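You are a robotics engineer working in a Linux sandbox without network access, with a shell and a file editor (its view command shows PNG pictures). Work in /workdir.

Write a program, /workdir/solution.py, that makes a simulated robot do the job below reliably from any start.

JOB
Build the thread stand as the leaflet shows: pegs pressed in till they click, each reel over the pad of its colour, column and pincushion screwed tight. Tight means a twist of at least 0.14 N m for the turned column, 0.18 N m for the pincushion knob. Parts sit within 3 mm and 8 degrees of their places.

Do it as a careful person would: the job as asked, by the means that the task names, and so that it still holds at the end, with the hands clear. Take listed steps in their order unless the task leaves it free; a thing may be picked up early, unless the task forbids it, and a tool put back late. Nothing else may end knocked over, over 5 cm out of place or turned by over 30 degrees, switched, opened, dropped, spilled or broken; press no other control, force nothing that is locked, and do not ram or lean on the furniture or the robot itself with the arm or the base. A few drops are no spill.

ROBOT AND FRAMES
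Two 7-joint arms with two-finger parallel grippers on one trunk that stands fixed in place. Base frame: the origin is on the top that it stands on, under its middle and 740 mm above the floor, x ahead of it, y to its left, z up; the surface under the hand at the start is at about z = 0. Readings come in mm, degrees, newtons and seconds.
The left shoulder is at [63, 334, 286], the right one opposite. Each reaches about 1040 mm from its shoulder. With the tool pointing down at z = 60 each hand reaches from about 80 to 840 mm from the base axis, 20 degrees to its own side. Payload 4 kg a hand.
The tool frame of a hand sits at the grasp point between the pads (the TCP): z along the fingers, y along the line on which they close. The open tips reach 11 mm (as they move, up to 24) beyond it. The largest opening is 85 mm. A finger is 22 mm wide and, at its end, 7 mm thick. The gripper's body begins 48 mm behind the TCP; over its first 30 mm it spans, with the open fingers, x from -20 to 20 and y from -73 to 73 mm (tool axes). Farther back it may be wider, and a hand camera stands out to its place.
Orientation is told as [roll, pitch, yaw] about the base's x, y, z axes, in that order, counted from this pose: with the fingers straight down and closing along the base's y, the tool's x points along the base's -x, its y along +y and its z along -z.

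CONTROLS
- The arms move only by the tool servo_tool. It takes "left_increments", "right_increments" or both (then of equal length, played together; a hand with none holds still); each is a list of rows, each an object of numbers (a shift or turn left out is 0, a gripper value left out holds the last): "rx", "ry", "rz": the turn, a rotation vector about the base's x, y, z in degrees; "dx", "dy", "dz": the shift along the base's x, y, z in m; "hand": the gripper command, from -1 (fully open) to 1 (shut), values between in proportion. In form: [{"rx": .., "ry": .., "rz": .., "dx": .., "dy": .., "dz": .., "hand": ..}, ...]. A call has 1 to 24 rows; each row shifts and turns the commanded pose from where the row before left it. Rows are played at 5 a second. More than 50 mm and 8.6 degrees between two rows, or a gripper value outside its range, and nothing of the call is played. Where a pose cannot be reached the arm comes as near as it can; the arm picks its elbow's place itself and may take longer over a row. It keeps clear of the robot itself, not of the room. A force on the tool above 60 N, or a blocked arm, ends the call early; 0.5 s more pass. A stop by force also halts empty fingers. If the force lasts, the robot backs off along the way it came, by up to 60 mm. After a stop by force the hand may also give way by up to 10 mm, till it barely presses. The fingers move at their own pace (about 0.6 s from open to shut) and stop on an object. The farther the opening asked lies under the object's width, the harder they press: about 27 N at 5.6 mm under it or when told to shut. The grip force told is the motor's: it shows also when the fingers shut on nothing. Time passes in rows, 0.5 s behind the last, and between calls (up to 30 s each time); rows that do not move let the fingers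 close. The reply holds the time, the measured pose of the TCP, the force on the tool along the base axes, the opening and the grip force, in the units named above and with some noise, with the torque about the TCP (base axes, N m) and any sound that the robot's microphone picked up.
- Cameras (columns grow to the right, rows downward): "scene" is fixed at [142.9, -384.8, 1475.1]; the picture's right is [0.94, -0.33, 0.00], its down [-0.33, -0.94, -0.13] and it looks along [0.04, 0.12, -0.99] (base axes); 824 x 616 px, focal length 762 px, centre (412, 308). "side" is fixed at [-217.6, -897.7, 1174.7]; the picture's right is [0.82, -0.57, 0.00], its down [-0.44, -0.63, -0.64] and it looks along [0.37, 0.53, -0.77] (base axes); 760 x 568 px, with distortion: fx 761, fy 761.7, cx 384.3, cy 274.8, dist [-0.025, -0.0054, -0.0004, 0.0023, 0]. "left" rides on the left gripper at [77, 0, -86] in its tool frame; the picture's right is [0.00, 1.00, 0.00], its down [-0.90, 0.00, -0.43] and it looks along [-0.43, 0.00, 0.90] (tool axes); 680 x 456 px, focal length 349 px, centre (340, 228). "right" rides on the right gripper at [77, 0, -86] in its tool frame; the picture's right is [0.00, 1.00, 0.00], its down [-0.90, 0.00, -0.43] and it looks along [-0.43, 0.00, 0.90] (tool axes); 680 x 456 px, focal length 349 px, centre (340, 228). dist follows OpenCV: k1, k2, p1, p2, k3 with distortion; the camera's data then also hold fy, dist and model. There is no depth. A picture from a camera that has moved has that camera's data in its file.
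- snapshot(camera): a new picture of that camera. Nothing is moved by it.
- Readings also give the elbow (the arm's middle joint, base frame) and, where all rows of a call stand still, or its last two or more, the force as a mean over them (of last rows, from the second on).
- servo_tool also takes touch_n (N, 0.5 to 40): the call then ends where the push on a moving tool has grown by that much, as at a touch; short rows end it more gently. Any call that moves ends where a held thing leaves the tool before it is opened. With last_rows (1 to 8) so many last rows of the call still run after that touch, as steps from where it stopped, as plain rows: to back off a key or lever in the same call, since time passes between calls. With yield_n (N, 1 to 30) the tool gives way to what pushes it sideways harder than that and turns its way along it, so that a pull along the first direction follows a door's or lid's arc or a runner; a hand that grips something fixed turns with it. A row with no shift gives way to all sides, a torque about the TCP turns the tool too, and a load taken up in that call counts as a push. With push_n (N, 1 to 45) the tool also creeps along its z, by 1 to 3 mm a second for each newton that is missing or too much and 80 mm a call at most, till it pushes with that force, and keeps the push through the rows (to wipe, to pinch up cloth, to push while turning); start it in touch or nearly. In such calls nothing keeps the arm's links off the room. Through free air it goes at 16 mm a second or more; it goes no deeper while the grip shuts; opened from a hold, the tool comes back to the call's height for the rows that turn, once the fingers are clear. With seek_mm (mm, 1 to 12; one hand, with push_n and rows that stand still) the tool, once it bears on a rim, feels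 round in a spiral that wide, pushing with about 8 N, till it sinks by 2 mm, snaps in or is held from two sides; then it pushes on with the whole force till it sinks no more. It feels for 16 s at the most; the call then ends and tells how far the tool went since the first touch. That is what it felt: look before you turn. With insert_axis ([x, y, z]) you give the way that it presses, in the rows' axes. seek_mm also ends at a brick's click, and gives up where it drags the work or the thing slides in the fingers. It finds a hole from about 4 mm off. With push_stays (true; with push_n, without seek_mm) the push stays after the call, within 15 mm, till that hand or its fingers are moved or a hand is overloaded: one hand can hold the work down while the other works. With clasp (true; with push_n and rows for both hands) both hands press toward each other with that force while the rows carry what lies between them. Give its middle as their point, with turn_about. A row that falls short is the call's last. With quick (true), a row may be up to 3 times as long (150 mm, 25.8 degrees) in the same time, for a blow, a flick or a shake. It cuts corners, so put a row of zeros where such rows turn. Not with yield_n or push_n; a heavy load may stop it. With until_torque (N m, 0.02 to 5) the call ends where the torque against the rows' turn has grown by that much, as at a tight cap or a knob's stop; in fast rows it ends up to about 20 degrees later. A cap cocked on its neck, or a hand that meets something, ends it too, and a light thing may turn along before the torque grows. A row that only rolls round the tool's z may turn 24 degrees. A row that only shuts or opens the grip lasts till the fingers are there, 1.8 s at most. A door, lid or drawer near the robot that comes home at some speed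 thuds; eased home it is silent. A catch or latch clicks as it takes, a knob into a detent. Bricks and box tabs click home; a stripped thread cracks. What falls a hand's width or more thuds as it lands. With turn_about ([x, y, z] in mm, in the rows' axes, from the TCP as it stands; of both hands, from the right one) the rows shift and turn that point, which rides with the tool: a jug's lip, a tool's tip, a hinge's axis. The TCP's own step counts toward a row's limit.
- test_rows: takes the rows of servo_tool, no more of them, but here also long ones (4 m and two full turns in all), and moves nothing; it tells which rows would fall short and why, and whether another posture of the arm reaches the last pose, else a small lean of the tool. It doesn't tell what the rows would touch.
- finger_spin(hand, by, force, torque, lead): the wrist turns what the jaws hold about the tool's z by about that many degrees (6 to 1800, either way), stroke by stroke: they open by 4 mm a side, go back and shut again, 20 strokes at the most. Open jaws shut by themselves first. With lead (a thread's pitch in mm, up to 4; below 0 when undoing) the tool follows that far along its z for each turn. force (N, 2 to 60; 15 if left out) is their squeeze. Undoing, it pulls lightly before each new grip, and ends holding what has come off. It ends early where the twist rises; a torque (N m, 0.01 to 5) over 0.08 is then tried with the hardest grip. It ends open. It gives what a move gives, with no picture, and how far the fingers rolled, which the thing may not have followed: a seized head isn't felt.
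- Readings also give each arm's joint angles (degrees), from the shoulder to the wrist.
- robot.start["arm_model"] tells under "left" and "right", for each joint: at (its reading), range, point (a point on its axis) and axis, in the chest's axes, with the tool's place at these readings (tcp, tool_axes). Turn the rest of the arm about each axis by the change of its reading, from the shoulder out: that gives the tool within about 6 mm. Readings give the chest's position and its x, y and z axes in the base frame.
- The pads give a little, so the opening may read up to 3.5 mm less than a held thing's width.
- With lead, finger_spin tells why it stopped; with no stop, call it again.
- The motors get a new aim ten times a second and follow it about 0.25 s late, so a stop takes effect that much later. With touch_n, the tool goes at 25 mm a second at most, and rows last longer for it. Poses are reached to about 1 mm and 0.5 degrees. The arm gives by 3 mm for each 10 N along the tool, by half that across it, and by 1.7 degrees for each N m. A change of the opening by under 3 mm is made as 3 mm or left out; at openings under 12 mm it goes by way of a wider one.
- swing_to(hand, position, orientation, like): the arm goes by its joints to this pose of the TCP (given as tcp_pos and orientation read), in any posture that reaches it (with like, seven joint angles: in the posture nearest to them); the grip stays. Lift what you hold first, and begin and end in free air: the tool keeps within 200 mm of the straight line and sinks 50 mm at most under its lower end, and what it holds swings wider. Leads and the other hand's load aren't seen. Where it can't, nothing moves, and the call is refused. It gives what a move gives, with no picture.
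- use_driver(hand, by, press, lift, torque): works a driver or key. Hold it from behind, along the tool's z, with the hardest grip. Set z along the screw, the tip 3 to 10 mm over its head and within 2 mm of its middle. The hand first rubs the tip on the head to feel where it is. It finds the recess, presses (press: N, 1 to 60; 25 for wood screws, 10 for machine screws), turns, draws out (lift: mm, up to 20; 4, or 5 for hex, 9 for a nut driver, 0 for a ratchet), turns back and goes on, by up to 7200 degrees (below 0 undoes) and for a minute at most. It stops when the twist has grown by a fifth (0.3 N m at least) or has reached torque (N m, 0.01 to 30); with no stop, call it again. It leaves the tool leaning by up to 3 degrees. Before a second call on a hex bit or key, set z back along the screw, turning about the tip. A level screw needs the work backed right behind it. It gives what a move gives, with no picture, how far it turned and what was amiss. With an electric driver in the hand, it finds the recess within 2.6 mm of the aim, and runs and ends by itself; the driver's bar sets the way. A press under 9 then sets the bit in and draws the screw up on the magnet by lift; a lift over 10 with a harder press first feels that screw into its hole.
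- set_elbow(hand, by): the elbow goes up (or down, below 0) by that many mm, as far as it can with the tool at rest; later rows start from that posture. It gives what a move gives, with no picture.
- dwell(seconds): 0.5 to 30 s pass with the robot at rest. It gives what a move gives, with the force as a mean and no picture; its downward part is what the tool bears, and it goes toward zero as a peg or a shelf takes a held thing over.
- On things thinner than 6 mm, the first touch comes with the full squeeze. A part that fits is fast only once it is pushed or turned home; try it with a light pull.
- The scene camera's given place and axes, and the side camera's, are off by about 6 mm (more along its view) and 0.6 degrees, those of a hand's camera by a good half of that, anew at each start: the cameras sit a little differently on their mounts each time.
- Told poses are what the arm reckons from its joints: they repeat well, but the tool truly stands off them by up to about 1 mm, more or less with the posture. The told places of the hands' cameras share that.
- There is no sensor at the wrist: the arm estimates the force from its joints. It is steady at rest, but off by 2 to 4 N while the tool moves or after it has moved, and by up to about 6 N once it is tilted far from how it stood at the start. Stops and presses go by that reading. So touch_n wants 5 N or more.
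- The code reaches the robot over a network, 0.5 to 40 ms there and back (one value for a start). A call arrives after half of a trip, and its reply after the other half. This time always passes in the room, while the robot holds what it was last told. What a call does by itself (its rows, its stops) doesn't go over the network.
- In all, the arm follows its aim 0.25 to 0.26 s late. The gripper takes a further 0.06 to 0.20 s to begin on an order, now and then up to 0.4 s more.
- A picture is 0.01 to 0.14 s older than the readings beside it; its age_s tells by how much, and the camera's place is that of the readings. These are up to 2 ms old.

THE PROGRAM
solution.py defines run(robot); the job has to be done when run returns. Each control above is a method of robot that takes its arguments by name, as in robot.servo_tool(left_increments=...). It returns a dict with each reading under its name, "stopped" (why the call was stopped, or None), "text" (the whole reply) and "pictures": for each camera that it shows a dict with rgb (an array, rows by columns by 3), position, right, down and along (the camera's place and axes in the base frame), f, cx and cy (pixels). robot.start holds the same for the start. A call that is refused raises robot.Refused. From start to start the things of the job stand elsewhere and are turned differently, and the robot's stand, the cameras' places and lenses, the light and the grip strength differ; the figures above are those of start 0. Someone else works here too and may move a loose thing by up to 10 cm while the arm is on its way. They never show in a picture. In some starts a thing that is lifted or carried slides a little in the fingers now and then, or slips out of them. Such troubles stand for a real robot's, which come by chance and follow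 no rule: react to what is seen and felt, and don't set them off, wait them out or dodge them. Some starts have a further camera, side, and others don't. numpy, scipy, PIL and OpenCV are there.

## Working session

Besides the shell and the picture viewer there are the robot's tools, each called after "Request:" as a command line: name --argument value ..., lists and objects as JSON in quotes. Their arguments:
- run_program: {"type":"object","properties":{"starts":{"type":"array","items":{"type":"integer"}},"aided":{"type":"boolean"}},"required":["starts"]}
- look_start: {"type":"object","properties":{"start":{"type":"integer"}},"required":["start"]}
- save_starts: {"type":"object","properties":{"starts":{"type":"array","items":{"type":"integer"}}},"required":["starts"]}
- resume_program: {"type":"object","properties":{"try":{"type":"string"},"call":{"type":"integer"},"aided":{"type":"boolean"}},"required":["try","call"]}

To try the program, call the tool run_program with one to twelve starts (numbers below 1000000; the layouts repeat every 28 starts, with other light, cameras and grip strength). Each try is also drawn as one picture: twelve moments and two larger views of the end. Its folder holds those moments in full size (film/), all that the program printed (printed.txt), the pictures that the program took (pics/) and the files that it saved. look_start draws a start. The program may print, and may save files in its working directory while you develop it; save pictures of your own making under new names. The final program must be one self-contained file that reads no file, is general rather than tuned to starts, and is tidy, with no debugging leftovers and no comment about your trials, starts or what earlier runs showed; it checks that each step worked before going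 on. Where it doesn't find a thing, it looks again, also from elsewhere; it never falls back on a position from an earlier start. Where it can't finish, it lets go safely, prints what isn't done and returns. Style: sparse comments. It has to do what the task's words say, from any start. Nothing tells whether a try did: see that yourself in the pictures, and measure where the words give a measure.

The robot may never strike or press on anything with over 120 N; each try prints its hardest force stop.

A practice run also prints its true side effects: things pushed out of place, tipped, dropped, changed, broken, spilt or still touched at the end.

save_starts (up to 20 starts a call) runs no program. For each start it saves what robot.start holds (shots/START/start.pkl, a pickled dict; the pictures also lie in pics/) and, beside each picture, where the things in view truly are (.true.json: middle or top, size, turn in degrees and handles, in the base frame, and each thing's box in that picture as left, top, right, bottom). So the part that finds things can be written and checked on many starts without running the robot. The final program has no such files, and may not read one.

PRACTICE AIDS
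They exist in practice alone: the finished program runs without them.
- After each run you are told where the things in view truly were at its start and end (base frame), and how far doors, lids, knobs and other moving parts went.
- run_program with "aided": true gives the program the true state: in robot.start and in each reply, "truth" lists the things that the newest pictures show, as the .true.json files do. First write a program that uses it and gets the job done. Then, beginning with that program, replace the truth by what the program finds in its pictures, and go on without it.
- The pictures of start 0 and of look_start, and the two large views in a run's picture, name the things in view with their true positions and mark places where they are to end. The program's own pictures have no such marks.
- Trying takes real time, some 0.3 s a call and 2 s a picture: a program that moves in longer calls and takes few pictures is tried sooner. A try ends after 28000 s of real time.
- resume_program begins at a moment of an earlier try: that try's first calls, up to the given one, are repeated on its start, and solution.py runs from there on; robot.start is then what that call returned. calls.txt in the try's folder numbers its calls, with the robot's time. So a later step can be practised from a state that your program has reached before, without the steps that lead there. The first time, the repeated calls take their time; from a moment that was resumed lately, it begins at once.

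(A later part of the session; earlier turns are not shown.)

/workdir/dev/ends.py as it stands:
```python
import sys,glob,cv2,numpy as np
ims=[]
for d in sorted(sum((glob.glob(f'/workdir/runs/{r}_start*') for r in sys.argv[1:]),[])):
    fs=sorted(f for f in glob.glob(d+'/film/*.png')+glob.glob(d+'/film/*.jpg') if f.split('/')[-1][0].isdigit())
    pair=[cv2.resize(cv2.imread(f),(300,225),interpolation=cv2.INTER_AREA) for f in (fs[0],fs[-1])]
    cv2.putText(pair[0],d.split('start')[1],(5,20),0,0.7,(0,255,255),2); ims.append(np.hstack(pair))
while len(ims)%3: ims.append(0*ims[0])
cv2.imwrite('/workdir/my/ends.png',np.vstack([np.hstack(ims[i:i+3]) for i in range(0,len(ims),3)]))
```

Request:
run_program --starts '[400,401,402,403,404,405,406,407,408,409,410,411]'

```text
start 400: the program ran to its end; ended at 797 s after 369 calls; force stops 0; side effects: none; picture: runs/043_start400/film.png
truly, at the start (base frame, mm): thread stand foot middle [354.0, -163.0, 18.0], turned 156.0 degrees; red cotton reel middle [313.0, 184.0, 31.0], turned -131.0 degrees; yellow cotton reel middle [141.0, 199.0, 23.0], turned -152.0 degrees; green cotton reel middle [406.0, 3.0, 31.0], turned 84.0 degrees; blue cotton reel middle [159.0, 34.0, 15.0], turned 90.0 degrees; white cotton reel middle [211.0, 167.0, 31.0], turned -108.0 degrees; pin dish middle [300.0, -586.0, 14.0], turned 173.0 degrees; wooden peg middle [225.0, -330.0, 42.0], turned -90.0 degrees; wooden peg middle [225.0, -380.0, 42.0], turned -90.0 degrees; wooden peg middle [225.0, -430.0, 42.0], turned -90.0 degrees; wooden peg middle [225.0, -480.0, 42.0], turned -90.0 degrees; wooden peg middle [225.0, -530.0, 42.0], turned -90.0 degrees; turned column middle [300.0, -330.0, 63.0], turned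 -90.0 degrees; pincushion knob middle [414.0, -495.0, 33.0], turned -160.0 degrees; thread stand board middle [330.0, -430.0, 12.0], turned -90.0 degrees; thread stand leaflet middle [592.0, -95.0, 133.0], turned -90.0 degrees
truly, at the end (base frame, mm): thread stand foot middle [354.0, -163.0, 18.0], turned 156.0 degrees; red cotton reel middle [377.0, -113.0, 56.0], turned -144.0 degrees; yellow cotton reel middle [313.0, -126.0, 56.0], turned -178.0 degrees; green cotton reel middle [307.0, -190.0, 56.0], turned 75.0 degrees; blue cotton reel middle [365.0, -217.0, 56.0], turned -104.0 degrees; white cotton reel middle [409.0, -169.0, 56.0], turned 180.0 degrees; pin dish middle [353.0, -163.0, 115.0], turned -110.0 degrees; wooden peg middle [377.0, -113.0, 56.0], turned -95.0 degrees; wooden peg middle [313.0, -126.0, 56.0], turned -74.0 degrees; wooden peg middle [306.0, -190.0, 56.0], turned -34.0 degrees; wooden peg middle [365.0, -217.0, 56.0], turned -32.0 degrees; wooden peg middle [409.0, -169.0, 56.0], turned -20.0 degrees; turned column middle [354.0, -163.0, 77.0], turned -72.0 degrees; pincushion knob middle [354.0, -163.0, 148.0], turned -116.0 degrees; thread stand board middle [330.0, -430.0, 12.0], turned -90.0 degrees; reel board middle [330.0, 100.0, 9.0], turned -90.0 degrees
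The thread stand is built.

start 401: the program ran to its end; ended at 852 s after 392 calls; force stops 0; side effects: none; picture: runs/043_start401/film.png
truly, at the start (base frame, mm): thread stand foot middle [297.0, -69.0, 18.0], turned -84.0 degrees; red cotton reel middle [415.0, 126.0, 31.0], turned -25.0 degrees; yellow cotton reel middle [151.0, 241.0, 23.0], turned 99.0 degrees; green cotton reel middle [367.0, 195.0, 31.0], turned 147.0 degrees; blue cotton reel middle [151.0, 108.0, 23.0], turned -80.0 degrees; white cotton reel middle [206.0, 196.0, 31.0], turned 57.0 degrees; pin dish middle [315.0, -408.0, 16.0], turned -90.0 degrees; wooden peg middle [225.0, -230.0, 42.0], turned -90.0 degrees; wooden peg middle [225.0, -280.0, 42.0], turned -90.0 degrees; wooden peg middle [225.0, -330.0, 42.0], turned -90.0 degrees; wooden peg middle [225.0, -380.0, 42.0], turned -90.0 degrees; wooden peg middle [225.0, -430.0, 42.0], turned -90.0 degrees; turned column middle [300.0, -230.0, 63.0], turned -90.0 degrees; pincushion knob middle [373.0, -274.0, 33.0], turned -179.0 degrees; thread stand leaflet middle [589.0, -50.0, 133.0], turned -92.0 degrees; thread stand board middle [330.0, -330.0, 12.0], turned -90.0 degrees
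truly, at the end (base frame, mm): thread stand foot middle [297.0, -69.0, 18.0], turned -84.0 degrees; red cotton reel middle [242.0, -74.0, 56.0], turned -21.0 degrees; yellow cotton reel middle [285.0, -122.0, 56.0], turned 121.0 degrees; green cotton reel middle [344.0, -97.0, 56.0], turned 142.0 degrees; blue cotton reel middle [338.0, -33.0, 56.0], turned -111.0 degrees; white cotton reel middle [275.0, -19.0, 56.0], turned 40.0 degrees; pin dish middle [297.0, -69.0, 115.0], turned -47.0 degrees; wooden peg middle [285.0, -123.0, 56.0], turned -101.0 degrees; wooden peg middle [344.0, -97.0, 56.0], turned -78.0 degrees; wooden peg middle [338.0, -33.0, 56.0], turned -78.0 degrees; wooden peg middle [275.0, -19.0, 56.0], turned -28.0 degrees; wooden peg middle [242.0, -74.0, 56.0], turned -18.0 degrees; turned column middle [297.0, -69.0, 77.0], turned -72.0 degrees; pincushion knob middle [297.0, -69.0, 148.0], turned -136.0 degrees; thread stand board middle [330.0, -328.0, 12.0], turned -90.0 degrees; reel board middle [330.0, 200.0, 9.0], turned -90.0 degrees
Setback: the foot is not to be seen.
The thread stand is built.

start 402: the program ran to its end; ended at 829 s after 385 calls; force stops 0; side effects: none; picture: runs/043_start402/film.png
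truly, at the start (base frame, mm): thread stand foot middle [232.0, 253.0, 18.0], turned -180.0 degrees; red cotton reel middle [279.0, 529.0, 31.0], turned -8.0 degrees; yellow cotton reel middle [51.0, 611.0, 15.0], turned -97.0 degrees; green cotton reel middle [260.0, 635.0, 31.0], turned -19.0 degrees; blue cotton reel middle [11.0, 534.0, 23.0], turned -46.0 degrees; white cotton reel middle [164.0, 523.0, 31.0], turned 116.0 degrees; pin dish middle [215.0, -108.0, 16.0], turned -90.0 degrees; wooden peg middle [125.0, 70.0, 42.0], turned -90.0 degrees; wooden peg middle [125.0, 20.0, 42.0], turned -90.0 degrees; wooden peg middle [125.0, -30.0, 42.0], turned -90.0 degrees; wooden peg middle [125.0, -80.0, 42.0], turned -90.0 degrees; wooden peg middle [125.0, -130.0, 42.0], turned -90.0 degrees; turned column middle [200.0, 70.0, 63.0], turned -90.0 degrees; pincushion knob middle [229.0, -13.0, 33.0], turned 151.0 degrees; thread stand leaflet middle [484.0, 240.0, 133.0], turned -89.0 degrees; reel board middle [224.0, 534.0, 9.0], turned -90.0 degrees
truly, at the end (base frame, mm): thread stand foot middle [232.0, 253.0, 18.0], turned -180.0 degrees; red cotton reel middle [231.0, 308.0, 56.0], turned -73.0 degrees; yellow cotton reel middle [180.0, 269.0, 56.0], turned 150.0 degrees; green cotton reel middle [200.0, 208.0, 56.0], turned -86.0 degrees; blue cotton reel middle [264.0, 208.0, 56.0], turned -150.0 degrees; white cotton reel middle [284.0, 270.0, 56.0], turned -3.0 degrees; pin dish middle [232.0, 253.0, 115.0], turned -88.0 degrees; wooden peg middle [232.0, 308.0, 56.0], turned -91.0 degrees; wooden peg middle [180.0, 269.0, 56.0], turned -39.0 degrees; wooden peg middle [200.0, 208.0, 56.0], turned -29.0 degrees; wooden peg middle [265.0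, 208.0, 56.0], turned -92.0 degrees; wooden peg middle [284.0, 270.0, 56.0], turned -55.0 degrees; turned column middle [232.0, 253.0, 77.0], turned -92.0 degrees; pincushion knob middle [232.0, 253.0, 148.0], turned 162.0 degrees; reel board middle [224.0, 534.0, 9.0], turned -90.0 degrees; thread stand board middle [231.0, -30.0, 12.0], turned -90.0 degrees
The thread stand is built.

start 403: the program ran to its end; ended at 883 s after 396 calls; force stops 0; side effects: none; picture: runs/043_start403/film.png
truly, at the start (base frame, mm): thread stand foot middle [267.0, -110.0, 18.0], turned -66.0 degrees; red cotton reel middle [237.0, 160.0, 31.0], turned 29.0 degrees; yellow cotton reel middle [122.0, 121.0, 23.0], turned 65.0 degrees; green cotton reel middle [307.0, 302.0, 23.0], turned -121.0 degrees; blue cotton reel middle [111.0, 42.0, 23.0], turned 178.0 degrees; white cotton reel middle [129.0, 239.0, 26.0], turned 124.0 degrees; pin dish middle [265.0, -458.0, 16.0], turned -90.0 degrees; wooden peg middle [175.0, -280.0, 42.0], turned -90.0 degrees; wooden peg middle [175.0, -330.0, 42.0], turned -90.0 degrees; wooden peg middle [175.0, -380.0, 42.0], turned -90.0 degrees; wooden peg middle [175.0, -430.0, 42.0], turned -90.0 degrees; wooden peg middle [175.0, -480.0, 42.0], turned -90.0 degrees; turned column middle [250.0, -280.0, 63.0], turned -90.0 degrees; pincushion knob middle [336.0, -366.0, 33.0], turned -110.0 degrees; thread stand leaflet middle [548.0, -94.0, 133.0], turned -86.0 degrees; thread stand board middle [280.0, -380.0, 12.0], turned -90.0 degrees
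truly, at the end (base frame, mm): thread stand foot middle [267.0, -110.0, 18.0], turned -66.0 degrees; red cotton reel middle [216.0, -132.0, 56.0], turned 26.0 degrees; yellow cotton reel middle [272.0, -164.0, 56.0], turned 105.0 degrees; green cotton reel middle [321.0, -122.0, 56.0], turned 155.0 degrees; blue cotton reel middle [295.0, -63.0, 56.0], turned 124.0 degrees; white cotton reel middle [230.0, -69.0, 56.0], turned -153.0 degrees; pin dish middle [266.0, -110.0, 115.0], turned -35.0 degrees; wooden peg middle [217.0, -132.0, 56.0], turned -177.0 degrees; wooden peg middle [321.0, -121.0, 56.0], turned -172.0 degrees; wooden peg middle [295.0, -62.0, 56.0], turned 180.0 degrees; wooden peg middle [230.0, -69.0, 56.0], turned -119.0 degrees; wooden peg middle [272.0, -165.0, 56.0], turned -17.0 degrees; turned column middle [267.0, -110.0, 77.0], turned -79.0 degrees; pincushion knob middle [267.0, -110.0, 148.0], turned -68.0 degrees; thread stand board middle [281.0, -378.0, 12.0], turned -90.0 degrees; reel board middle [280.0, 150.0, 9.0], turned -90.0 degrees
Setback: the left arm fell short.
The thread stand is built.

start 404: the program ran to its end; ended at 889 s after 412 calls; force stops 0; side effects: none; picture: runs/043_start404/film.png
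truly, at the start (base frame, mm): thread stand foot middle [357.0, -144.0, 18.0], turned -9.0 degrees; red cotton reel middle [296.0, 192.0, 31.0], turned -13.0 degrees; yellow cotton reel middle [269.0, 123.0, 31.0], turned -169.0 degrees; green cotton reel middle [371.0, 261.0, 23.0], turned 104.0 degrees; blue cotton reel middle [137.0, -9.0, 23.0], turned -25.0 degrees; white cotton reel middle [144.0, 205.0, 23.0], turned -14.0 degrees; pin dish middle [315.0, -508.0, 16.0], turned -90.0 degrees; wooden peg middle [225.0, -330.0, 42.0], turned -90.0 degrees; wooden peg middle [225.0, -380.0, 42.0], turned -90.0 degrees; wooden peg middle [225.0, -430.0, 42.0], turned -90.0 degrees; wooden peg middle [225.0, -480.0, 42.0], turned -90.0 degrees; wooden peg middle [225.0, -530.0, 42.0], turned -90.0 degrees; turned column middle [300.0, -330.0, 63.0], turned -90.0 degrees; pincushion knob middle [395.0, -335.0, 33.0], turned -107.0 degrees; thread stand board middle [330.0, -430.0, 12.0], turned -90.0 degrees; thread stand leaflet middle [587.0, -214.0, 133.0], turned -92.0 degrees
truly, at the end (base frame, mm): thread stand foot middle [357.0, -144.0, 18.0], turned -9.0 degrees; red cotton reel middle [350.0, -199.0, 56.0], turned -35.0 degrees; yellow cotton reel middle [407.0, -169.0, 56.0], turned -178.0 degrees; green cotton reel middle [396.0, -105.0, 56.0], turned 73.0 degrees; blue cotton reel middle [333.0, -96.0, 56.0], turned -16.0 degrees; white cotton reel middle [304.0, -153.0, 56.0], turned -53.0 degrees; pin dish middle [358.0, -144.0, 115.0], turned -45.0 degrees; wooden peg middle [349.0, -199.0, 56.0], turned -101.0 degrees; wooden peg middle [406.0, -169.0, 56.0], turned -72.0 degrees; wooden peg middle [396.0, -105.0, 56.0], turned -91.0 degrees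; wooden peg middle [332.0, -95.0, 56.0], turned 4.0 degrees; wooden peg middle [303.0, -153.0, 56.0], turned -42.0 degrees; turned column middle [357.0, -144.0, 77.0], turned -71.0 degrees; pincushion knob middle [357.0, -144.0, 148.0], turned -92.0 degrees; thread stand board middle [330.0, -429.0, 12.0], turned -90.0 degrees; reel board middle [330.0, 100.0, 9.0], turned -90.0 degrees
Setback: the right arm stopped in row 8 (right hand): the held thing left the tool.
The thread stand is built.

start 405: the program ran to its end; ended at 793 s after 363 calls; force stops 0; side effects: none; picture: runs/043_start405/film.png
truly, at the start (base frame, mm): thread stand foot middle [330.0, -185.0, 18.0], turned -97.0 degrees; red cotton reel middle [338.0, 168.0, 31.0], turned 115.0 degrees; yellow cotton reel middle [149.0, 171.0, 23.0], turned 33.0 degrees; green cotton reel middle [383.0, -13.0, 31.0], turned -71.0 degrees; blue cotton reel middle [160.0, -1.0, 15.0], turned 97.0 degrees; white cotton reel middle [259.0, 214.0, 31.0], turned 95.0 degrees; pin dish middle [315.0, -508.0, 16.0], turned -90.0 degrees; wooden peg middle [225.0, -330.0, 42.0], turned -90.0 degrees; wooden peg middle [225.0, -380.0, 42.0], turned -90.0 degrees; wooden peg middle [225.0, -430.0, 42.0], turned -90.0 degrees; wooden peg middle [225.0, -480.0, 42.0], turned -90.0 degrees; wooden peg middle [225.0, -530.0, 42.0], turned -90.0 degrees; turned column middle [300.0, -330.0, 63.0], turned -90.0 degrees; pincushion knob middle [364.0, -385.0, 33.0], turned -52.0 degrees; reel board middle [330.0, 100.0, 9.0], turned -90.0 degrees; thread stand leaflet middle [593.0, -155.0, 133.0], turned -90.0 degrees
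truly, at the end (base frame, mm): thread stand foot middle [330.0, -185.0, 18.0], turned -97.0 degrees; red cotton reel middle [276.0, -180.0, 56.0], turned 111.0 degrees; yellow cotton reel middle [307.0, -235.0, 56.0], turned -52.0 degrees; green cotton reel middle [371.0, -223.0, 56.0], turned -75.0 degrees; blue cotton reel middle [379.0, -159.0, 56.0], turned -74.0 degrees; white cotton reel middle [319.0, -131.0, 56.0], turned 125.0 degrees; pin dish middle [330.0, -185.0, 115.0], turned -48.0 degrees; wooden peg middle [276.0, -179.0, 56.0], turned -93.0 degrees; wooden peg middle [307.0, -235.0, 56.0], turned -78.0 degrees; wooden peg middle [371.0, -222.0, 56.0], turned -70.0 degrees; wooden peg middle [378.0, -158.0, 56.0], turned -10.0 degrees; wooden peg middle [319.0, -131.0, 56.0], turned -5.0 degrees; turned column middle [330.0, -185.0, 77.0], turned -64.0 degrees; pincushion knob middle [330.0, -185.0, 148.0], turned -3.0 degrees; thread stand board middle [330.0, -429.0, 12.0], turned -90.0 degrees; reel board middle [330.0, 100.0, 9.0], turned -90.0 degrees
The thread stand is built.

start 406: the program ran to its end; ended at 902 s after 420 calls; force stops 0; side effects: none; picture: runs/043_start406/film.png
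truly, at the start (base frame, mm): thread stand foot middle [280.0, -217.0, 18.0], turned -5.0 degrees; red cotton reel middle [301.0, -24.0, 31.0], turned 155.0 degrees; yellow cotton reel middle [214.0, 220.0, 16.0], turned 174.0 degrees; green cotton reel middle [240.0, 154.0, 31.0], turned 81.0 degrees; blue cotton reel middle [193.0, -74.0, 31.0], turned 11.0 degrees; white cotton reel middle [97.0, 158.0, 23.0], turned -175.0 degrees; pin dish middle [258.0, -575.0, 16.0], turned 27.0 degrees; wooden peg middle [175.0, -380.0, 42.0], turned -90.0 degrees; wooden peg middle [175.0, -430.0, 42.0], turned -90.0 degrees; wooden peg middle [175.0, -480.0, 42.0], turned -90.0 degrees; wooden peg middle [175.0, -530.0, 42.0], turned -90.0 degrees; wooden peg middle [175.0, -580.0, 42.0], turned -90.0 degrees; turned column middle [250.0, -380.0, 63.0], turned -90.0 degrees; pincushion knob middle [340.0, -433.0, 33.0], turned -139.0 degrees; thread stand leaflet middle [557.0, -210.0, 133.0], turned -91.0 degrees; thread stand board middle [280.0, -480.0, 12.0], turned -90.0 degrees
truly, at the end (base frame, mm): thread stand foot middle [280.0, -217.0, 18.0], turned -5.0 degrees; red cotton reel middle [275.0, -273.0, 56.0], turned 131.0 degrees; yellow cotton reel middle [331.0, -240.0, 56.0], turned 149.0 degrees; green cotton reel middle [317.0, -176.0, 56.0], turned 61.0 degrees; blue cotton reel middle [253.0, -170.0, 56.0], turned 19.0 degrees; white cotton reel middle [226.0, -229.0, 56.0], turned 179.0 degrees; pin dish middle [280.0, -218.0, 115.0], turned 85.0 degrees; wooden peg middle [275.0, -272.0, 56.0], turned -114.0 degrees; wooden peg middle [331.0, -239.0, 56.0], turned -42.0 degrees; wooden peg middle [317.0, -176.0, 56.0], turned -6.0 degrees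; wooden peg middle [252.0, -170.0, 56.0], turned -11.0 degrees; wooden peg middle [227.0, -230.0, 56.0], turned -16.0 degrees; turned column middle [280.0, -217.0, 77.0], turned -108.0 degrees; pincushion knob middle [280.0, -217.0, 148.0], turned -86.0 degrees; thread stand board middle [280.0, -480.0, 12.0], turned -90.0 degrees; reel board middle [280.0, 50.0, 9.0], turned -90.0 degrees
The thread stand is built.

start 407: the program ran to its end; ended at 775 s after 339 calls; force stops 0; side effects: none; picture: runs/043_start407/film.png
truly, at the start (base frame, mm): thread stand foot middle [303.0, -75.0, 18.0], turned -83.0 degrees; red cotton reel middle [299.0, 221.0, 31.0], turned -100.0 degrees; yellow cotton reel middle [192.0, 342.0, 31.0], turned 147.0 degrees; green cotton reel middle [351.0, 275.0, 31.0], turned -167.0 degrees; blue cotton reel middle [130.0, 206.0, 23.0], turned 169.0 degrees; white cotton reel middle [197.0, 216.0, 31.0], turned 112.0 degrees; pin dish middle [322.0, -365.0, 16.0], turned -95.0 degrees; wooden peg middle [225.0, -230.0, 42.0], turned -90.0 degrees; wooden peg middle [225.0, -280.0, 42.0], turned -90.0 degrees; wooden peg middle [225.0, -330.0, 42.0], turned -90.0 degrees; wooden peg middle [225.0, -380.0, 42.0], turned -90.0 degrees; wooden peg middle [225.0, -430.0, 42.0], turned -90.0 degrees; turned column middle [300.0, -230.0, 63.0], turned -90.0 degrees; pincushion knob middle [377.0, -252.0, 33.0], turned -72.0 degrees; thread stand leaflet middle [591.0, -180.0, 133.0], turned -91.0 degrees; thread stand board middle [330.0, -330.0, 12.0], turned -90.0 degrees
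truly, at the end (base frame, mm): thread stand foot middle [303.0, -75.0, 18.0], turned -83.0 degrees; red cotton reel middle [249.0, -82.0, 56.0], turned -92.0 degrees; yellow cotton reel middle [294.0, -129.0, 56.0], turned 123.0 degrees; green cotton reel middle [352.0, -102.0, 56.0], turned -168.0 degrees; blue cotton reel middle [344.0, -38.0, 56.0], turned 173.0 degrees; white cotton reel middle [280.0, -26.0, 56.0], turned 92.0 degrees; pin dish middle [304.0, -76.0, 115.0], turned -91.0 degrees; wooden peg middle [249.0, -83.0, 56.0], turned -102.0 degrees; wooden peg middle [293.0, -130.0, 56.0], turned -82.0 degrees; wooden peg middle [352.0, -102.0, 56.0], turned -78.0 degrees; wooden peg middle [343.0, -38.0, 56.0], turned -9.0 degrees; wooden peg middle [280.0, -26.0, 56.0], turned -14.0 degrees; turned column middle [303.0, -75.0, 77.0], turned -94.0 degrees; pincushion knob middle [303.0, -75.0, 148.0], turned -54.0 degrees; thread stand board middle [330.0, -329.0, 12.0], turned -90.0 degrees; reel board middle [322.0, 215.0, 9.0], turned -88.0 degrees
The thread stand is built.

start 408: the program ran to its end; ended at 858 s after 402 calls; force stops 0; side effects: none; picture: runs/043_start408/film.png
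truly, at the start (base frame, mm): thread stand foot middle [254.0, 206.0, 18.0], turned -85.0 degrees; red cotton reel middle [236.0, 616.0, 15.0], turned 3.0 degrees; yellow cotton reel middle [115.0, 532.0, 23.0], turned 170.0 degrees; green cotton reel middle [237.0, 447.0, 31.0], turned 6.0 degrees; blue cotton reel middle [162.0, 370.0, 31.0], turned 103.0 degrees; white cotton reel middle [109.0, 441.0, 23.0], turned -103.0 degrees; pin dish middle [249.0, -210.0, 16.0], turned 96.0 degrees; wooden peg middle [175.0, 20.0, 42.0], turned -90.0 degrees; wooden peg middle [175.0, -30.0, 42.0], turned -90.0 degrees; wooden peg middle [175.0, -80.0, 42.0], turned -90.0 degrees; wooden peg middle [175.0, -130.0, 42.0], turned -90.0 degrees; wooden peg middle [175.0, -180.0, 42.0], turned -90.0 degrees; turned column middle [250.0, 20.0, 63.0], turned -90.0 degrees; pincushion knob middle [340.0, -97.0, 33.0], turned 50.0 degrees; thread stand board middle [280.0, -80.0, 12.0], turned -90.0 degrees; thread stand leaflet middle [543.0, 309.0, 133.0], turned -94.0 degrees
truly, at the end (base frame, mm): thread stand foot middle [254.0, 207.0, 18.0], turned -85.0 degrees; red cotton reel middle [199.0, 202.0, 56.0], turned 0.0 degrees; yellow cotton reel middle [241.0, 153.0, 56.0], turned 98.0 degrees; green cotton reel middle [300.0, 178.0, 56.0], turned -40.0 degrees; blue cotton reel middle [295.0, 243.0, 56.0], turned 115.0 degrees; white cotton reel middle [233.0, 257.0, 56.0], turned -166.0 degrees; pin dish middle [254.0, 207.0, 115.0], turned 134.0 degrees; wooden peg middle [199.0, 202.0, 56.0], turned -75.0 degrees; wooden peg middle [241.0, 153.0, 56.0], turned -94.0 degrees; wooden peg middle [301.0, 178.0, 56.0], turned -93.0 degrees; wooden peg middle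 [295.0, 243.0, 56.0], turned -81.0 degrees; wooden peg middle [232.0, 257.0, 56.0], turned -79.0 degrees; turned column middle [254.0, 207.0, 77.0], turned -82.0 degrees; pincushion knob middle [254.0, 207.0, 148.0], turned 97.0 degrees; reel board middle [280.0, 450.0, 9.0], turned -90.0 degrees; thread stand board middle [280.0, -81.0, 12.0], turned -90.0 degrees
The thread stand is built.

start 409: the program ran to its end; ended at 960 s after 459 calls; force stops 0; side effects: none; picture: runs/043_start409/film.png
truly, at the start (base frame, mm): thread stand foot middle [285.0, -68.0, 18.0], turned 46.0 degrees; red cotton reel middle [401.0, 110.0, 31.0], turned -81.0 degrees; yellow cotton reel middle [222.0, 373.0, 15.0], turned 178.0 degrees; green cotton reel middle [293.0, 361.0, 23.0], turned -176.0 degrees; blue cotton reel middle [150.0, 143.0, 23.0], turned 164.0 degrees; white cotton reel middle [265.0, 267.0, 31.0], turned -122.0 degrees; pin dish middle [314.0, -479.0, 14.0], turned -89.0 degrees; wooden peg middle [225.0, -230.0, 42.0], turned -90.0 degrees; wooden peg middle [225.0, -280.0, 42.0], turned -90.0 degrees; wooden peg middle [225.0, -330.0, 42.0], turned -90.0 degrees; wooden peg middle [225.0, -380.0, 42.0], turned -90.0 degrees; wooden peg middle [225.0, -430.0, 42.0], turned -90.0 degrees; turned column middle [300.0, -230.0, 63.0], turned -90.0 degrees; pincushion knob middle [371.0, -283.0, 33.0], turned 178.0 degrees; thread stand leaflet middle [586.0, 17.0, 133.0], turned -87.0 degrees; thread stand board middle [330.0, -330.0, 12.0], turned -90.0 degrees
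truly, at the end (base frame, mm): thread stand foot middle [285.0, -68.0, 18.0], turned 46.0 degrees; red cotton reel middle [325.0, -106.0, 56.0], turned -81.0 degrees; yellow cotton reel middle [334.0, -42.0, 56.0], turned -175.0 degrees; green cotton reel middle [276.0, -14.0, 56.0], turned 169.0 degrees; blue cotton reel middle [230.0, -61.0, 56.0], turned 151.0 degrees; white cotton reel middle [261.0, -117.0, 56.0], turned -85.0 degrees; pin dish middle [285.0, -67.0, 115.0], turned -36.0 degrees; wooden peg middle [325.0, -106.0, 56.0], turned -108.0 degrees; wooden peg middle [334.0, -42.0, 56.0], turned -77.0 degrees; wooden peg middle [275.0, -14.0, 56.0], turned -78.0 degrees; wooden peg middle [231.0, -60.0, 56.0], turned -41.0 degrees; wooden peg middle [261.0, -117.0, 56.0], turned -35.0 degrees; turned column middle [285.0, -68.0, 77.0], turned -82.0 degrees; pincushion knob middle [285.0, -68.0, 148.0], turned -120.0 degrees; thread stand board middle [331.0, -329.0, 12.0], turned -90.0 degrees; reel board middle [330.0, 200.0, 9.0], turned -90.0 degrees
Setback: the knob is not where it was.
The thread stand is built.

start 410: the program ran to its end; ended at 829 s after 370 calls; force stops 0; side effects: none; picture: runs/043_start410/film.png
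truly, at the start (base frame, mm): thread stand foot middle [223.0, -23.0, 18.0], turned -72.0 degrees; red cotton reel middle [324.0, 148.0, 31.0], turned 176.0 degrees; yellow cotton reel middle [218.0, 276.0, 31.0], turned 18.0 degrees; green cotton reel middle [234.0, 436.0, 15.0], turned -7.0 degrees; blue cotton reel middle [78.0, 239.0, 23.0], turned -67.0 degrees; white cotton reel middle [130.0, 391.0, 26.0], turned 91.0 degrees; pin dish middle [259.0, -314.0, 16.0], turned 89.0 degrees; wooden peg middle [175.0, -180.0, 42.0], turned -90.0 degrees; wooden peg middle [175.0, -230.0, 42.0], turned -90.0 degrees; wooden peg middle [175.0, -280.0, 42.0], turned -90.0 degrees; wooden peg middle [175.0, -330.0, 42.0], turned -90.0 degrees; wooden peg middle [175.0, -380.0, 42.0], turned -90.0 degrees; turned column middle [250.0, -180.0, 63.0], turned -90.0 degrees; pincushion knob middle [364.0, -179.0, 33.0], turned -164.0 degrees; thread stand leaflet middle [546.0, 69.0, 133.0], turned -88.0 degrees; reel board middle [280.0, 250.0, 9.0], turned -90.0 degrees
truly, at the end (base frame, mm): thread stand foot middle [223.0, -23.0, 18.0], turned -72.0 degrees; red cotton reel middle [171.0, -41.0, 56.0], turned 144.0 degrees; yellow cotton reel middle [223.0, -78.0, 56.0], turned 27.0 degrees; green cotton reel middle [275.0, -40.0, 56.0], turned -95.0 degrees; blue cotton reel middle [254.0, 21.0, 56.0], turned 45.0 degrees; white cotton reel middle [189.0, 21.0, 56.0], turned -89.0 degrees; pin dish middle [222.0, -24.0, 115.0], turned 97.0 degrees; wooden peg middle [170.0, -41.0, 56.0], turned -88.0 degrees; wooden peg middle [223.0, -78.0, 56.0], turned -94.0 degrees; wooden peg middle [275.0, -40.0, 56.0], turned -165.0 degrees; wooden peg middle [255.0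, 21.0, 56.0], turned 174.0 degrees; wooden peg middle [190.0, 21.0, 56.0], turned 152.0 degrees; turned column middle [223.0, -23.0, 77.0], turned -83.0 degrees; pincushion knob middle [223.0, -23.0, 148.0], turned -157.0 degrees; thread stand board middle [279.0, -278.0, 12.0], turned -90.0 degrees; reel board middle [280.0, 250.0, 9.0], turned -90.0 degrees
The thread stand is built.

start 411: the program ran to its end; ended at 918 s after 416 calls; force stops 0; side effects: none; picture: runs/043_start411/film.png
truly, at the start (base frame, mm): thread stand foot middle [272.0, -78.0, 18.0], turned -25.0 degrees; red cotton reel middle [404.0, 156.0, 31.0], turned 117.0 degrees; yellow cotton reel middle [158.0, 248.0, 23.0], turned -166.0 degrees; green cotton reel middle [371.0, 220.0, 31.0], turned -64.0 degrees; blue cotton reel middle [130.0, 177.0, 23.0], turned 139.0 degrees; white cotton reel middle [222.0, 268.0, 31.0], turned -4.0 degrees; pin dish middle [315.0, -443.0, 16.0], turned 22.0 degrees; wooden peg middle [225.0, -230.0, 42.0], turned -90.0 degrees; wooden peg middle [225.0, -280.0, 42.0], turned -90.0 degrees; wooden peg middle [225.0, -330.0, 42.0], turned -90.0 degrees; wooden peg middle [225.0, -380.0, 42.0], turned -90.0 degrees; wooden peg middle [225.0, -430.0, 42.0], turned -90.0 degrees; turned column middle [300.0, -230.0, 63.0], turned -90.0 degrees; pincushion knob middle [376.0, -266.0, 33.0], turned -151.0 degrees; thread stand leaflet middle [593.0, -28.0, 133.0], turned -88.0 degrees; thread stand board middle [330.0, -330.0, 12.0], turned -90.0 degrees
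truly, at the end (base frame, mm): thread stand foot middle [272.0, -78.0, 18.0], turned -25.0 degrees; red cotton reel middle [249.0, -128.0, 56.0], turned 118.0 degrees; yellow cotton reel middle [312.0, -116.0, 56.0], turned -172.0 degrees; green cotton reel middle [320.0, -52.0, 56.0], turned -81.0 degrees; blue cotton reel middle [262.0, -25.0, 56.0], turned 104.0 degrees; white cotton reel middle [218.0, -72.0, 56.0], turned -5.0 degrees; pin dish middle [271.0, -78.0, 115.0], turned 81.0 degrees; wooden peg middle [249.0, -128.0, 56.0], turned -94.0 degrees; wooden peg middle [312.0, -116.0, 56.0], turned -78.0 degrees; wooden peg middle [320.0, -52.0, 56.0], turned -81.0 degrees; wooden peg middle [262.0, -24.0, 56.0], turned -25.0 degrees; wooden peg middle [217.0, -71.0, 56.0], turned -16.0 degrees; turned column middle [272.0, -78.0, 77.0], turned -89.0 degrees; pincushion knob middle [272.0, -78.0, 148.0], turned 76.0 degrees; thread stand board middle [330.0, -329.0, 12.0], turned -90.0 degrees; reel board middle [330.0, 200.0, 9.0], turned -90.0 degrees
Setback: the right arm stopped in row 4 (right hand): the held thing left the tool.
Setback: the left arm stopped in row 4 (left hand): the held thing left the tool.
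The thread stand is built.
```

```bash
cd /workdir; cat my/check027.py | cut -c1-220 | head -40; ls runs/043_start407 runs/043_start407/film; python dev/ends.py 043; cmp solution.py keep/solution_043.py && echo same
```

```text
import numpy as np
D={210:((280,-217,-5),[(275,-272),(331,-239),(317,-176),(252,-170),(227,-229)],(281,-217)),
211:((303,-75,-83),[(249,-82),(294,-129),(351,-101),(343,-37),(280,-25)],(304,-75)),
212:((253,206,-85),[(199,201),(242,152),(301,179),(295,243),(232,256)],(253,207)),
213:((285,-68,46),[(325,-106),(334,-43),(275,-14),(230,-61),(261,-118)],(286,-68)),
215:((272,-78,-25),[(248,-128),(311,-116),(320,-52),(261,-25),(217,-71)],(271,-78)),
216:((350,-159,-170),[(341,-105),(296,-151),(326,-208),(389,-197),(398,-133)],(350,-159)),
217:((320,-187,-85),[(265,-191),(308,-240),(367,-215),(362,-151),(299,-136)],(321,-187)),
218:((290,-161,156),[(312,-111),(249,-125),(243,-189),(302,-215),(345,-166)],(291,-162)),
219:((226,189,-94),[(170,193),(206,139),(269,154),(273,219),(212,243)],(226,190))}
for s,(f,r,d) in D.items():
    a=np.radians(f[2]-90+72*np.arange(5)); p=np.c_[f[0]+55*np.cos(a),f[1]+55*np.sin(a)]
    print(s,np.round(np.linalg.norm(p-np.array(r),axis=1),1),round(float(np.hypot(d[0]-f[0],d[1]-f[1])),1))
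runs/043_start407:
calls.txt
film
film.png
pics
printed.txt
solution.py

runs/043_start407/film:
00_0s.png
01_35s.png
02_61s.png
03_89s.png
04_123s.png
05_155s.png
06_209s.png
07_261s.png
08_326s.png
09_405s.png
10_587s.png
11_775s.png
same
```

View /workdir/my/ends.png

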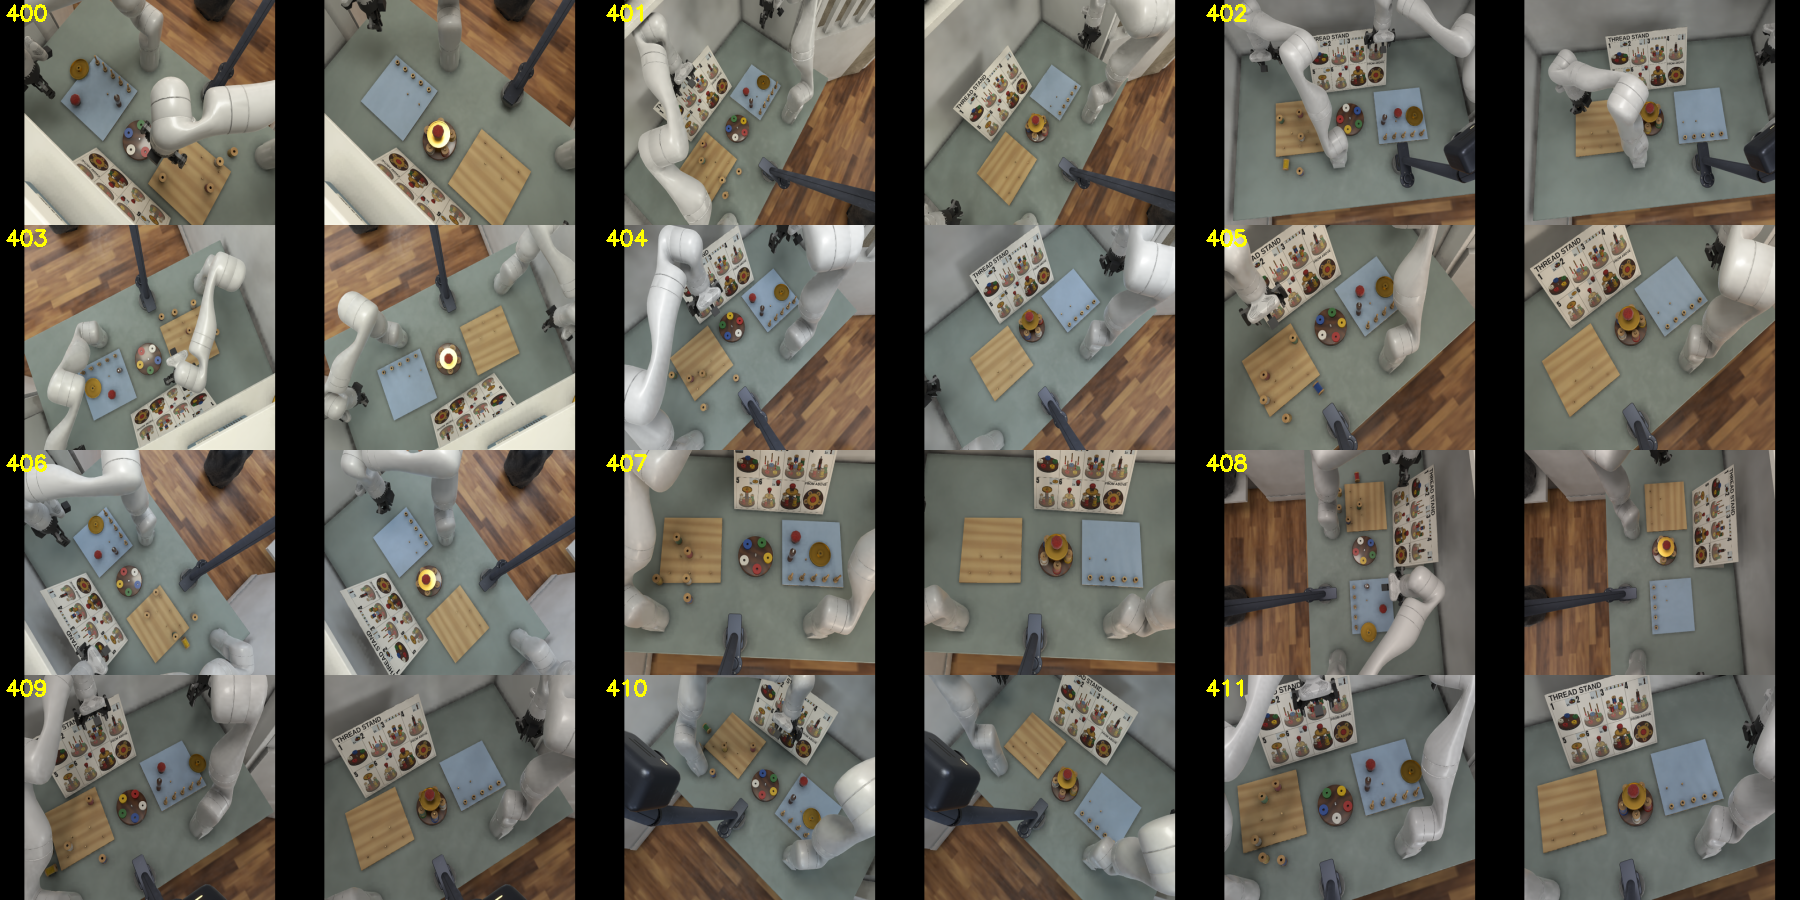

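View /workdir/runs/043_start407/film.png

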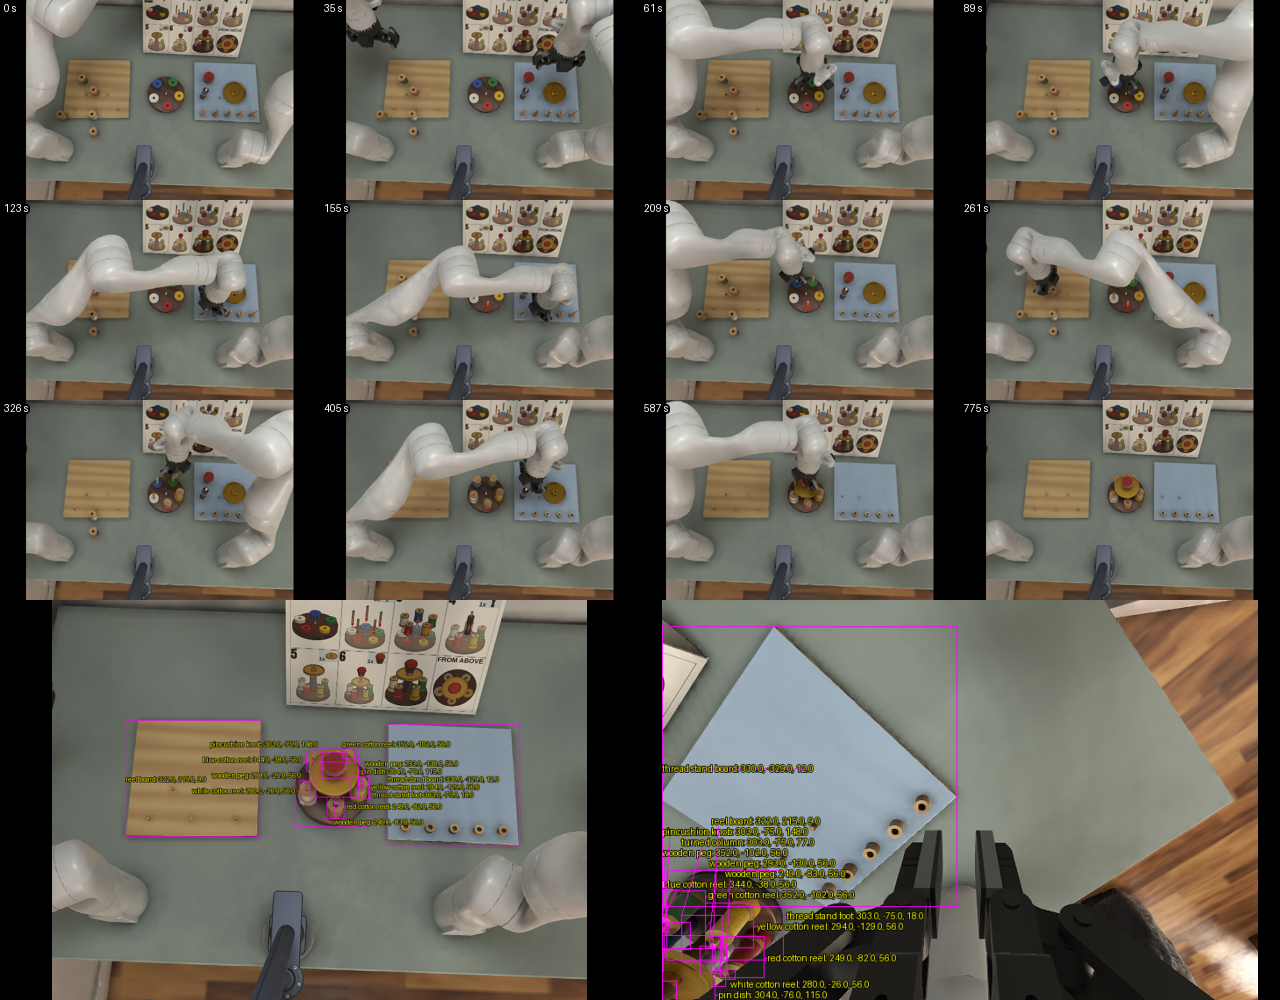

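```bash
cd /workdir; cat > my/check043.py <<'E'
import numpy as np, cv2
# foot (x, y, turn); reels red..white; pegs; dish
D={400:((354,-163,156),[(377,-113),(313,-126),(307,-190),(365,-217),(409,-169)],[(377,-113),(313,-126),(306,-190),(365,-217),(409,-169)],(353,-163)),
401:((297,-69,-84),[(242,-74),(285,-122),(344,-97),(338,-33),(275,-19)],[(285,-123),(344,-97),(338,-33),(275,-19),(242,-74)],(297,-69)),
402:((232,253,-180),[(231,308),(180,269),(200,208),(264,208),(284,270)],[(232,308),(180,269),(200,208),(265,208),(284,270)],(232,253)),
403:((267,-110,-66),[(216,-132),(272,-164),(321,-122),(295,-63),(230,-69)],[(217,-132),(321,-121),(295,-62),(230,-69),(272,-165)],(266,-110)),
404:((357,-144,-9),[(350,-199),(407,-169),(396,-105),(333,-96),(304,-153)],[(349,-199),(406,-169),(396,-105),(332,-95),(303,-153)],(358,-144)),
405:((330,-185,-97),[(276,-180),(307,-235),(371,-223),(379,-159),(319,-131)],[(276,-179),(307,-235),(371,-222),(378,-158),(319,-131)],(330,-185)),
406:((280,-217,-5),[(275,-273),(331,-240),(317,-176),(253,-170),(226,-229)],[(275,-272),(331,-239),(317,-176),(252,-170),(227,-230)],(280,-218)),
407:((303,-75,-83),[(249,-82),(294,-129),(352,-102),(344,-38),(280,-26)],[(249,-83),(293,-130),(352,-102),(343,-38),(280,-26)],(304,-76)),
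408:((254,207,-85),[(199,202),(241,153),(300,178),(295,243),(233,257)],[(199,202),(241,153),(301,178),(295,243),(232,257)],(254,207)),
409:((285,-68,46),[(325,-106),(334,-42),(276,-14),(230,-61),(261,-117)],[(325,-106),(334,-42),(275,-14),(231,-60),(261,-117)],(285,-67)),
410:((223,-23,-72),[(171,-41),(223,-78),(275,-40),(254,21),(189,21)],[(170,-41),(223,-78),(275,-40),(255,21),(190,21)],(222,-24)),
411:((272,-78,-25),[(249,-128),(312,-116),(320,-52),(262,-25),(218,-72)],[(249,-128),(312,-116),(320,-52),(262,-24),(217,-71)],(271,-78))}
for s,(f,r,g,d) in D.items():
    a=np.radians(f[2]-90+72*np.arange(5)); p=np.c_[f[0]+55*np.cos(a),f[1]+55*np.sin(a)]
    print(s,'reels',np.round(np.linalg.norm(p-np.array(r),axis=1),1),'pegs',np.round(np.linalg.norm(p[:,None]-np.array(g),axis=2).min(1).max(),1),'dish',round(float(np.hypot(d[0]-f[0],d[1]-f[1])),1))
for n in ('00_0s','11_775s'):
    im=cv2.imread(f'/workdir/runs/043_start407/film/{n}.png').astype(float); h,w=im.shape[:2]
    m=(im[...,2]-im[...,0]>55); m[:int(.25*h)]=0; m[:,int(.43*w):]=0
    ys,xs=np.nonzero(m[int(.32*h):int(.37*h)]); print(n,im.shape,'board left/right px',np.percentile(xs,[0.5,99.5]),'top px',np.percentile(np.nonzero(m[:,int(.33*w):int(.38*w)])[0],[0.5,99.5]))
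E
python my/check043.py; for s in 401 403 404 409 411; do echo == $s; cat runs/043_start$s/printed.txt; done; grep -n "left the tool" runs/043_start4*/calls.txt | cut -c1-250
```

```text
400 reels [0.7 0.2 0.8 0.5 0.4] pegs 0.7 dish 1.0
401 reels [0.8 1.  0.8 0.8 0.4] pegs 0.8 dish 0.0
402 reels [1.  1.  0.6 0.6 0.3] pegs 1.0 dish 0.0
403 reels [0.8 1.  0.6 0.8 0.2] pegs 0.8 dish 1.0
404 reels [1.7 1.  0.2 1.4 1.4] pegs 0.9 dish 1.0
405 reels [1.8 0.3 0.9 1.1 0.5] pegs 0.9 dish 0.0
406 reels [1.2 1.6 1.  1.3 0.6] pegs 1.0 dish 1.0
407 reels [0.7 1.5 1.  0.9 0.9] pegs 1.4 dish 1.4
408 reels [0.3 0.7 1.3 0.5 0.8] pegs 0.8 dish 0.0
409 reels [0.5 0.5 0.6 0.8 0.4] pegs 0.6 dish 1.0
410 reels [1.1 0.  0.3 1.4 1.7] pegs 1.2 dish 1.4
411 reels [0.3 0.5 0.7 1.1 0.9] pegs 0.7 dish 1.0
00_0s (400, 640, 3) board left/right px [137. 259.] top px [121. 379.]
11_775s (400, 640, 3) board left/right px [136.36 259.  ] top px [121. 379.]
== 401
Setback: the foot is not to be seen.
The thread stand is built.
== 403
Setback: the left arm fell short.
The thread stand is built.
== 404
Setback: the right arm stopped in row 8 (right hand): the held thing left the tool.
The thread stand is built.
== 409
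Setback: the knob is not where it was.
The thread stand is built.
== 411
Setback: the right arm stopped in row 4 (right hand): the held thing left the tool.
Setback: the left arm stopped in row 4 (left hand): the held thing left the tool.
The thread stand is built.
```

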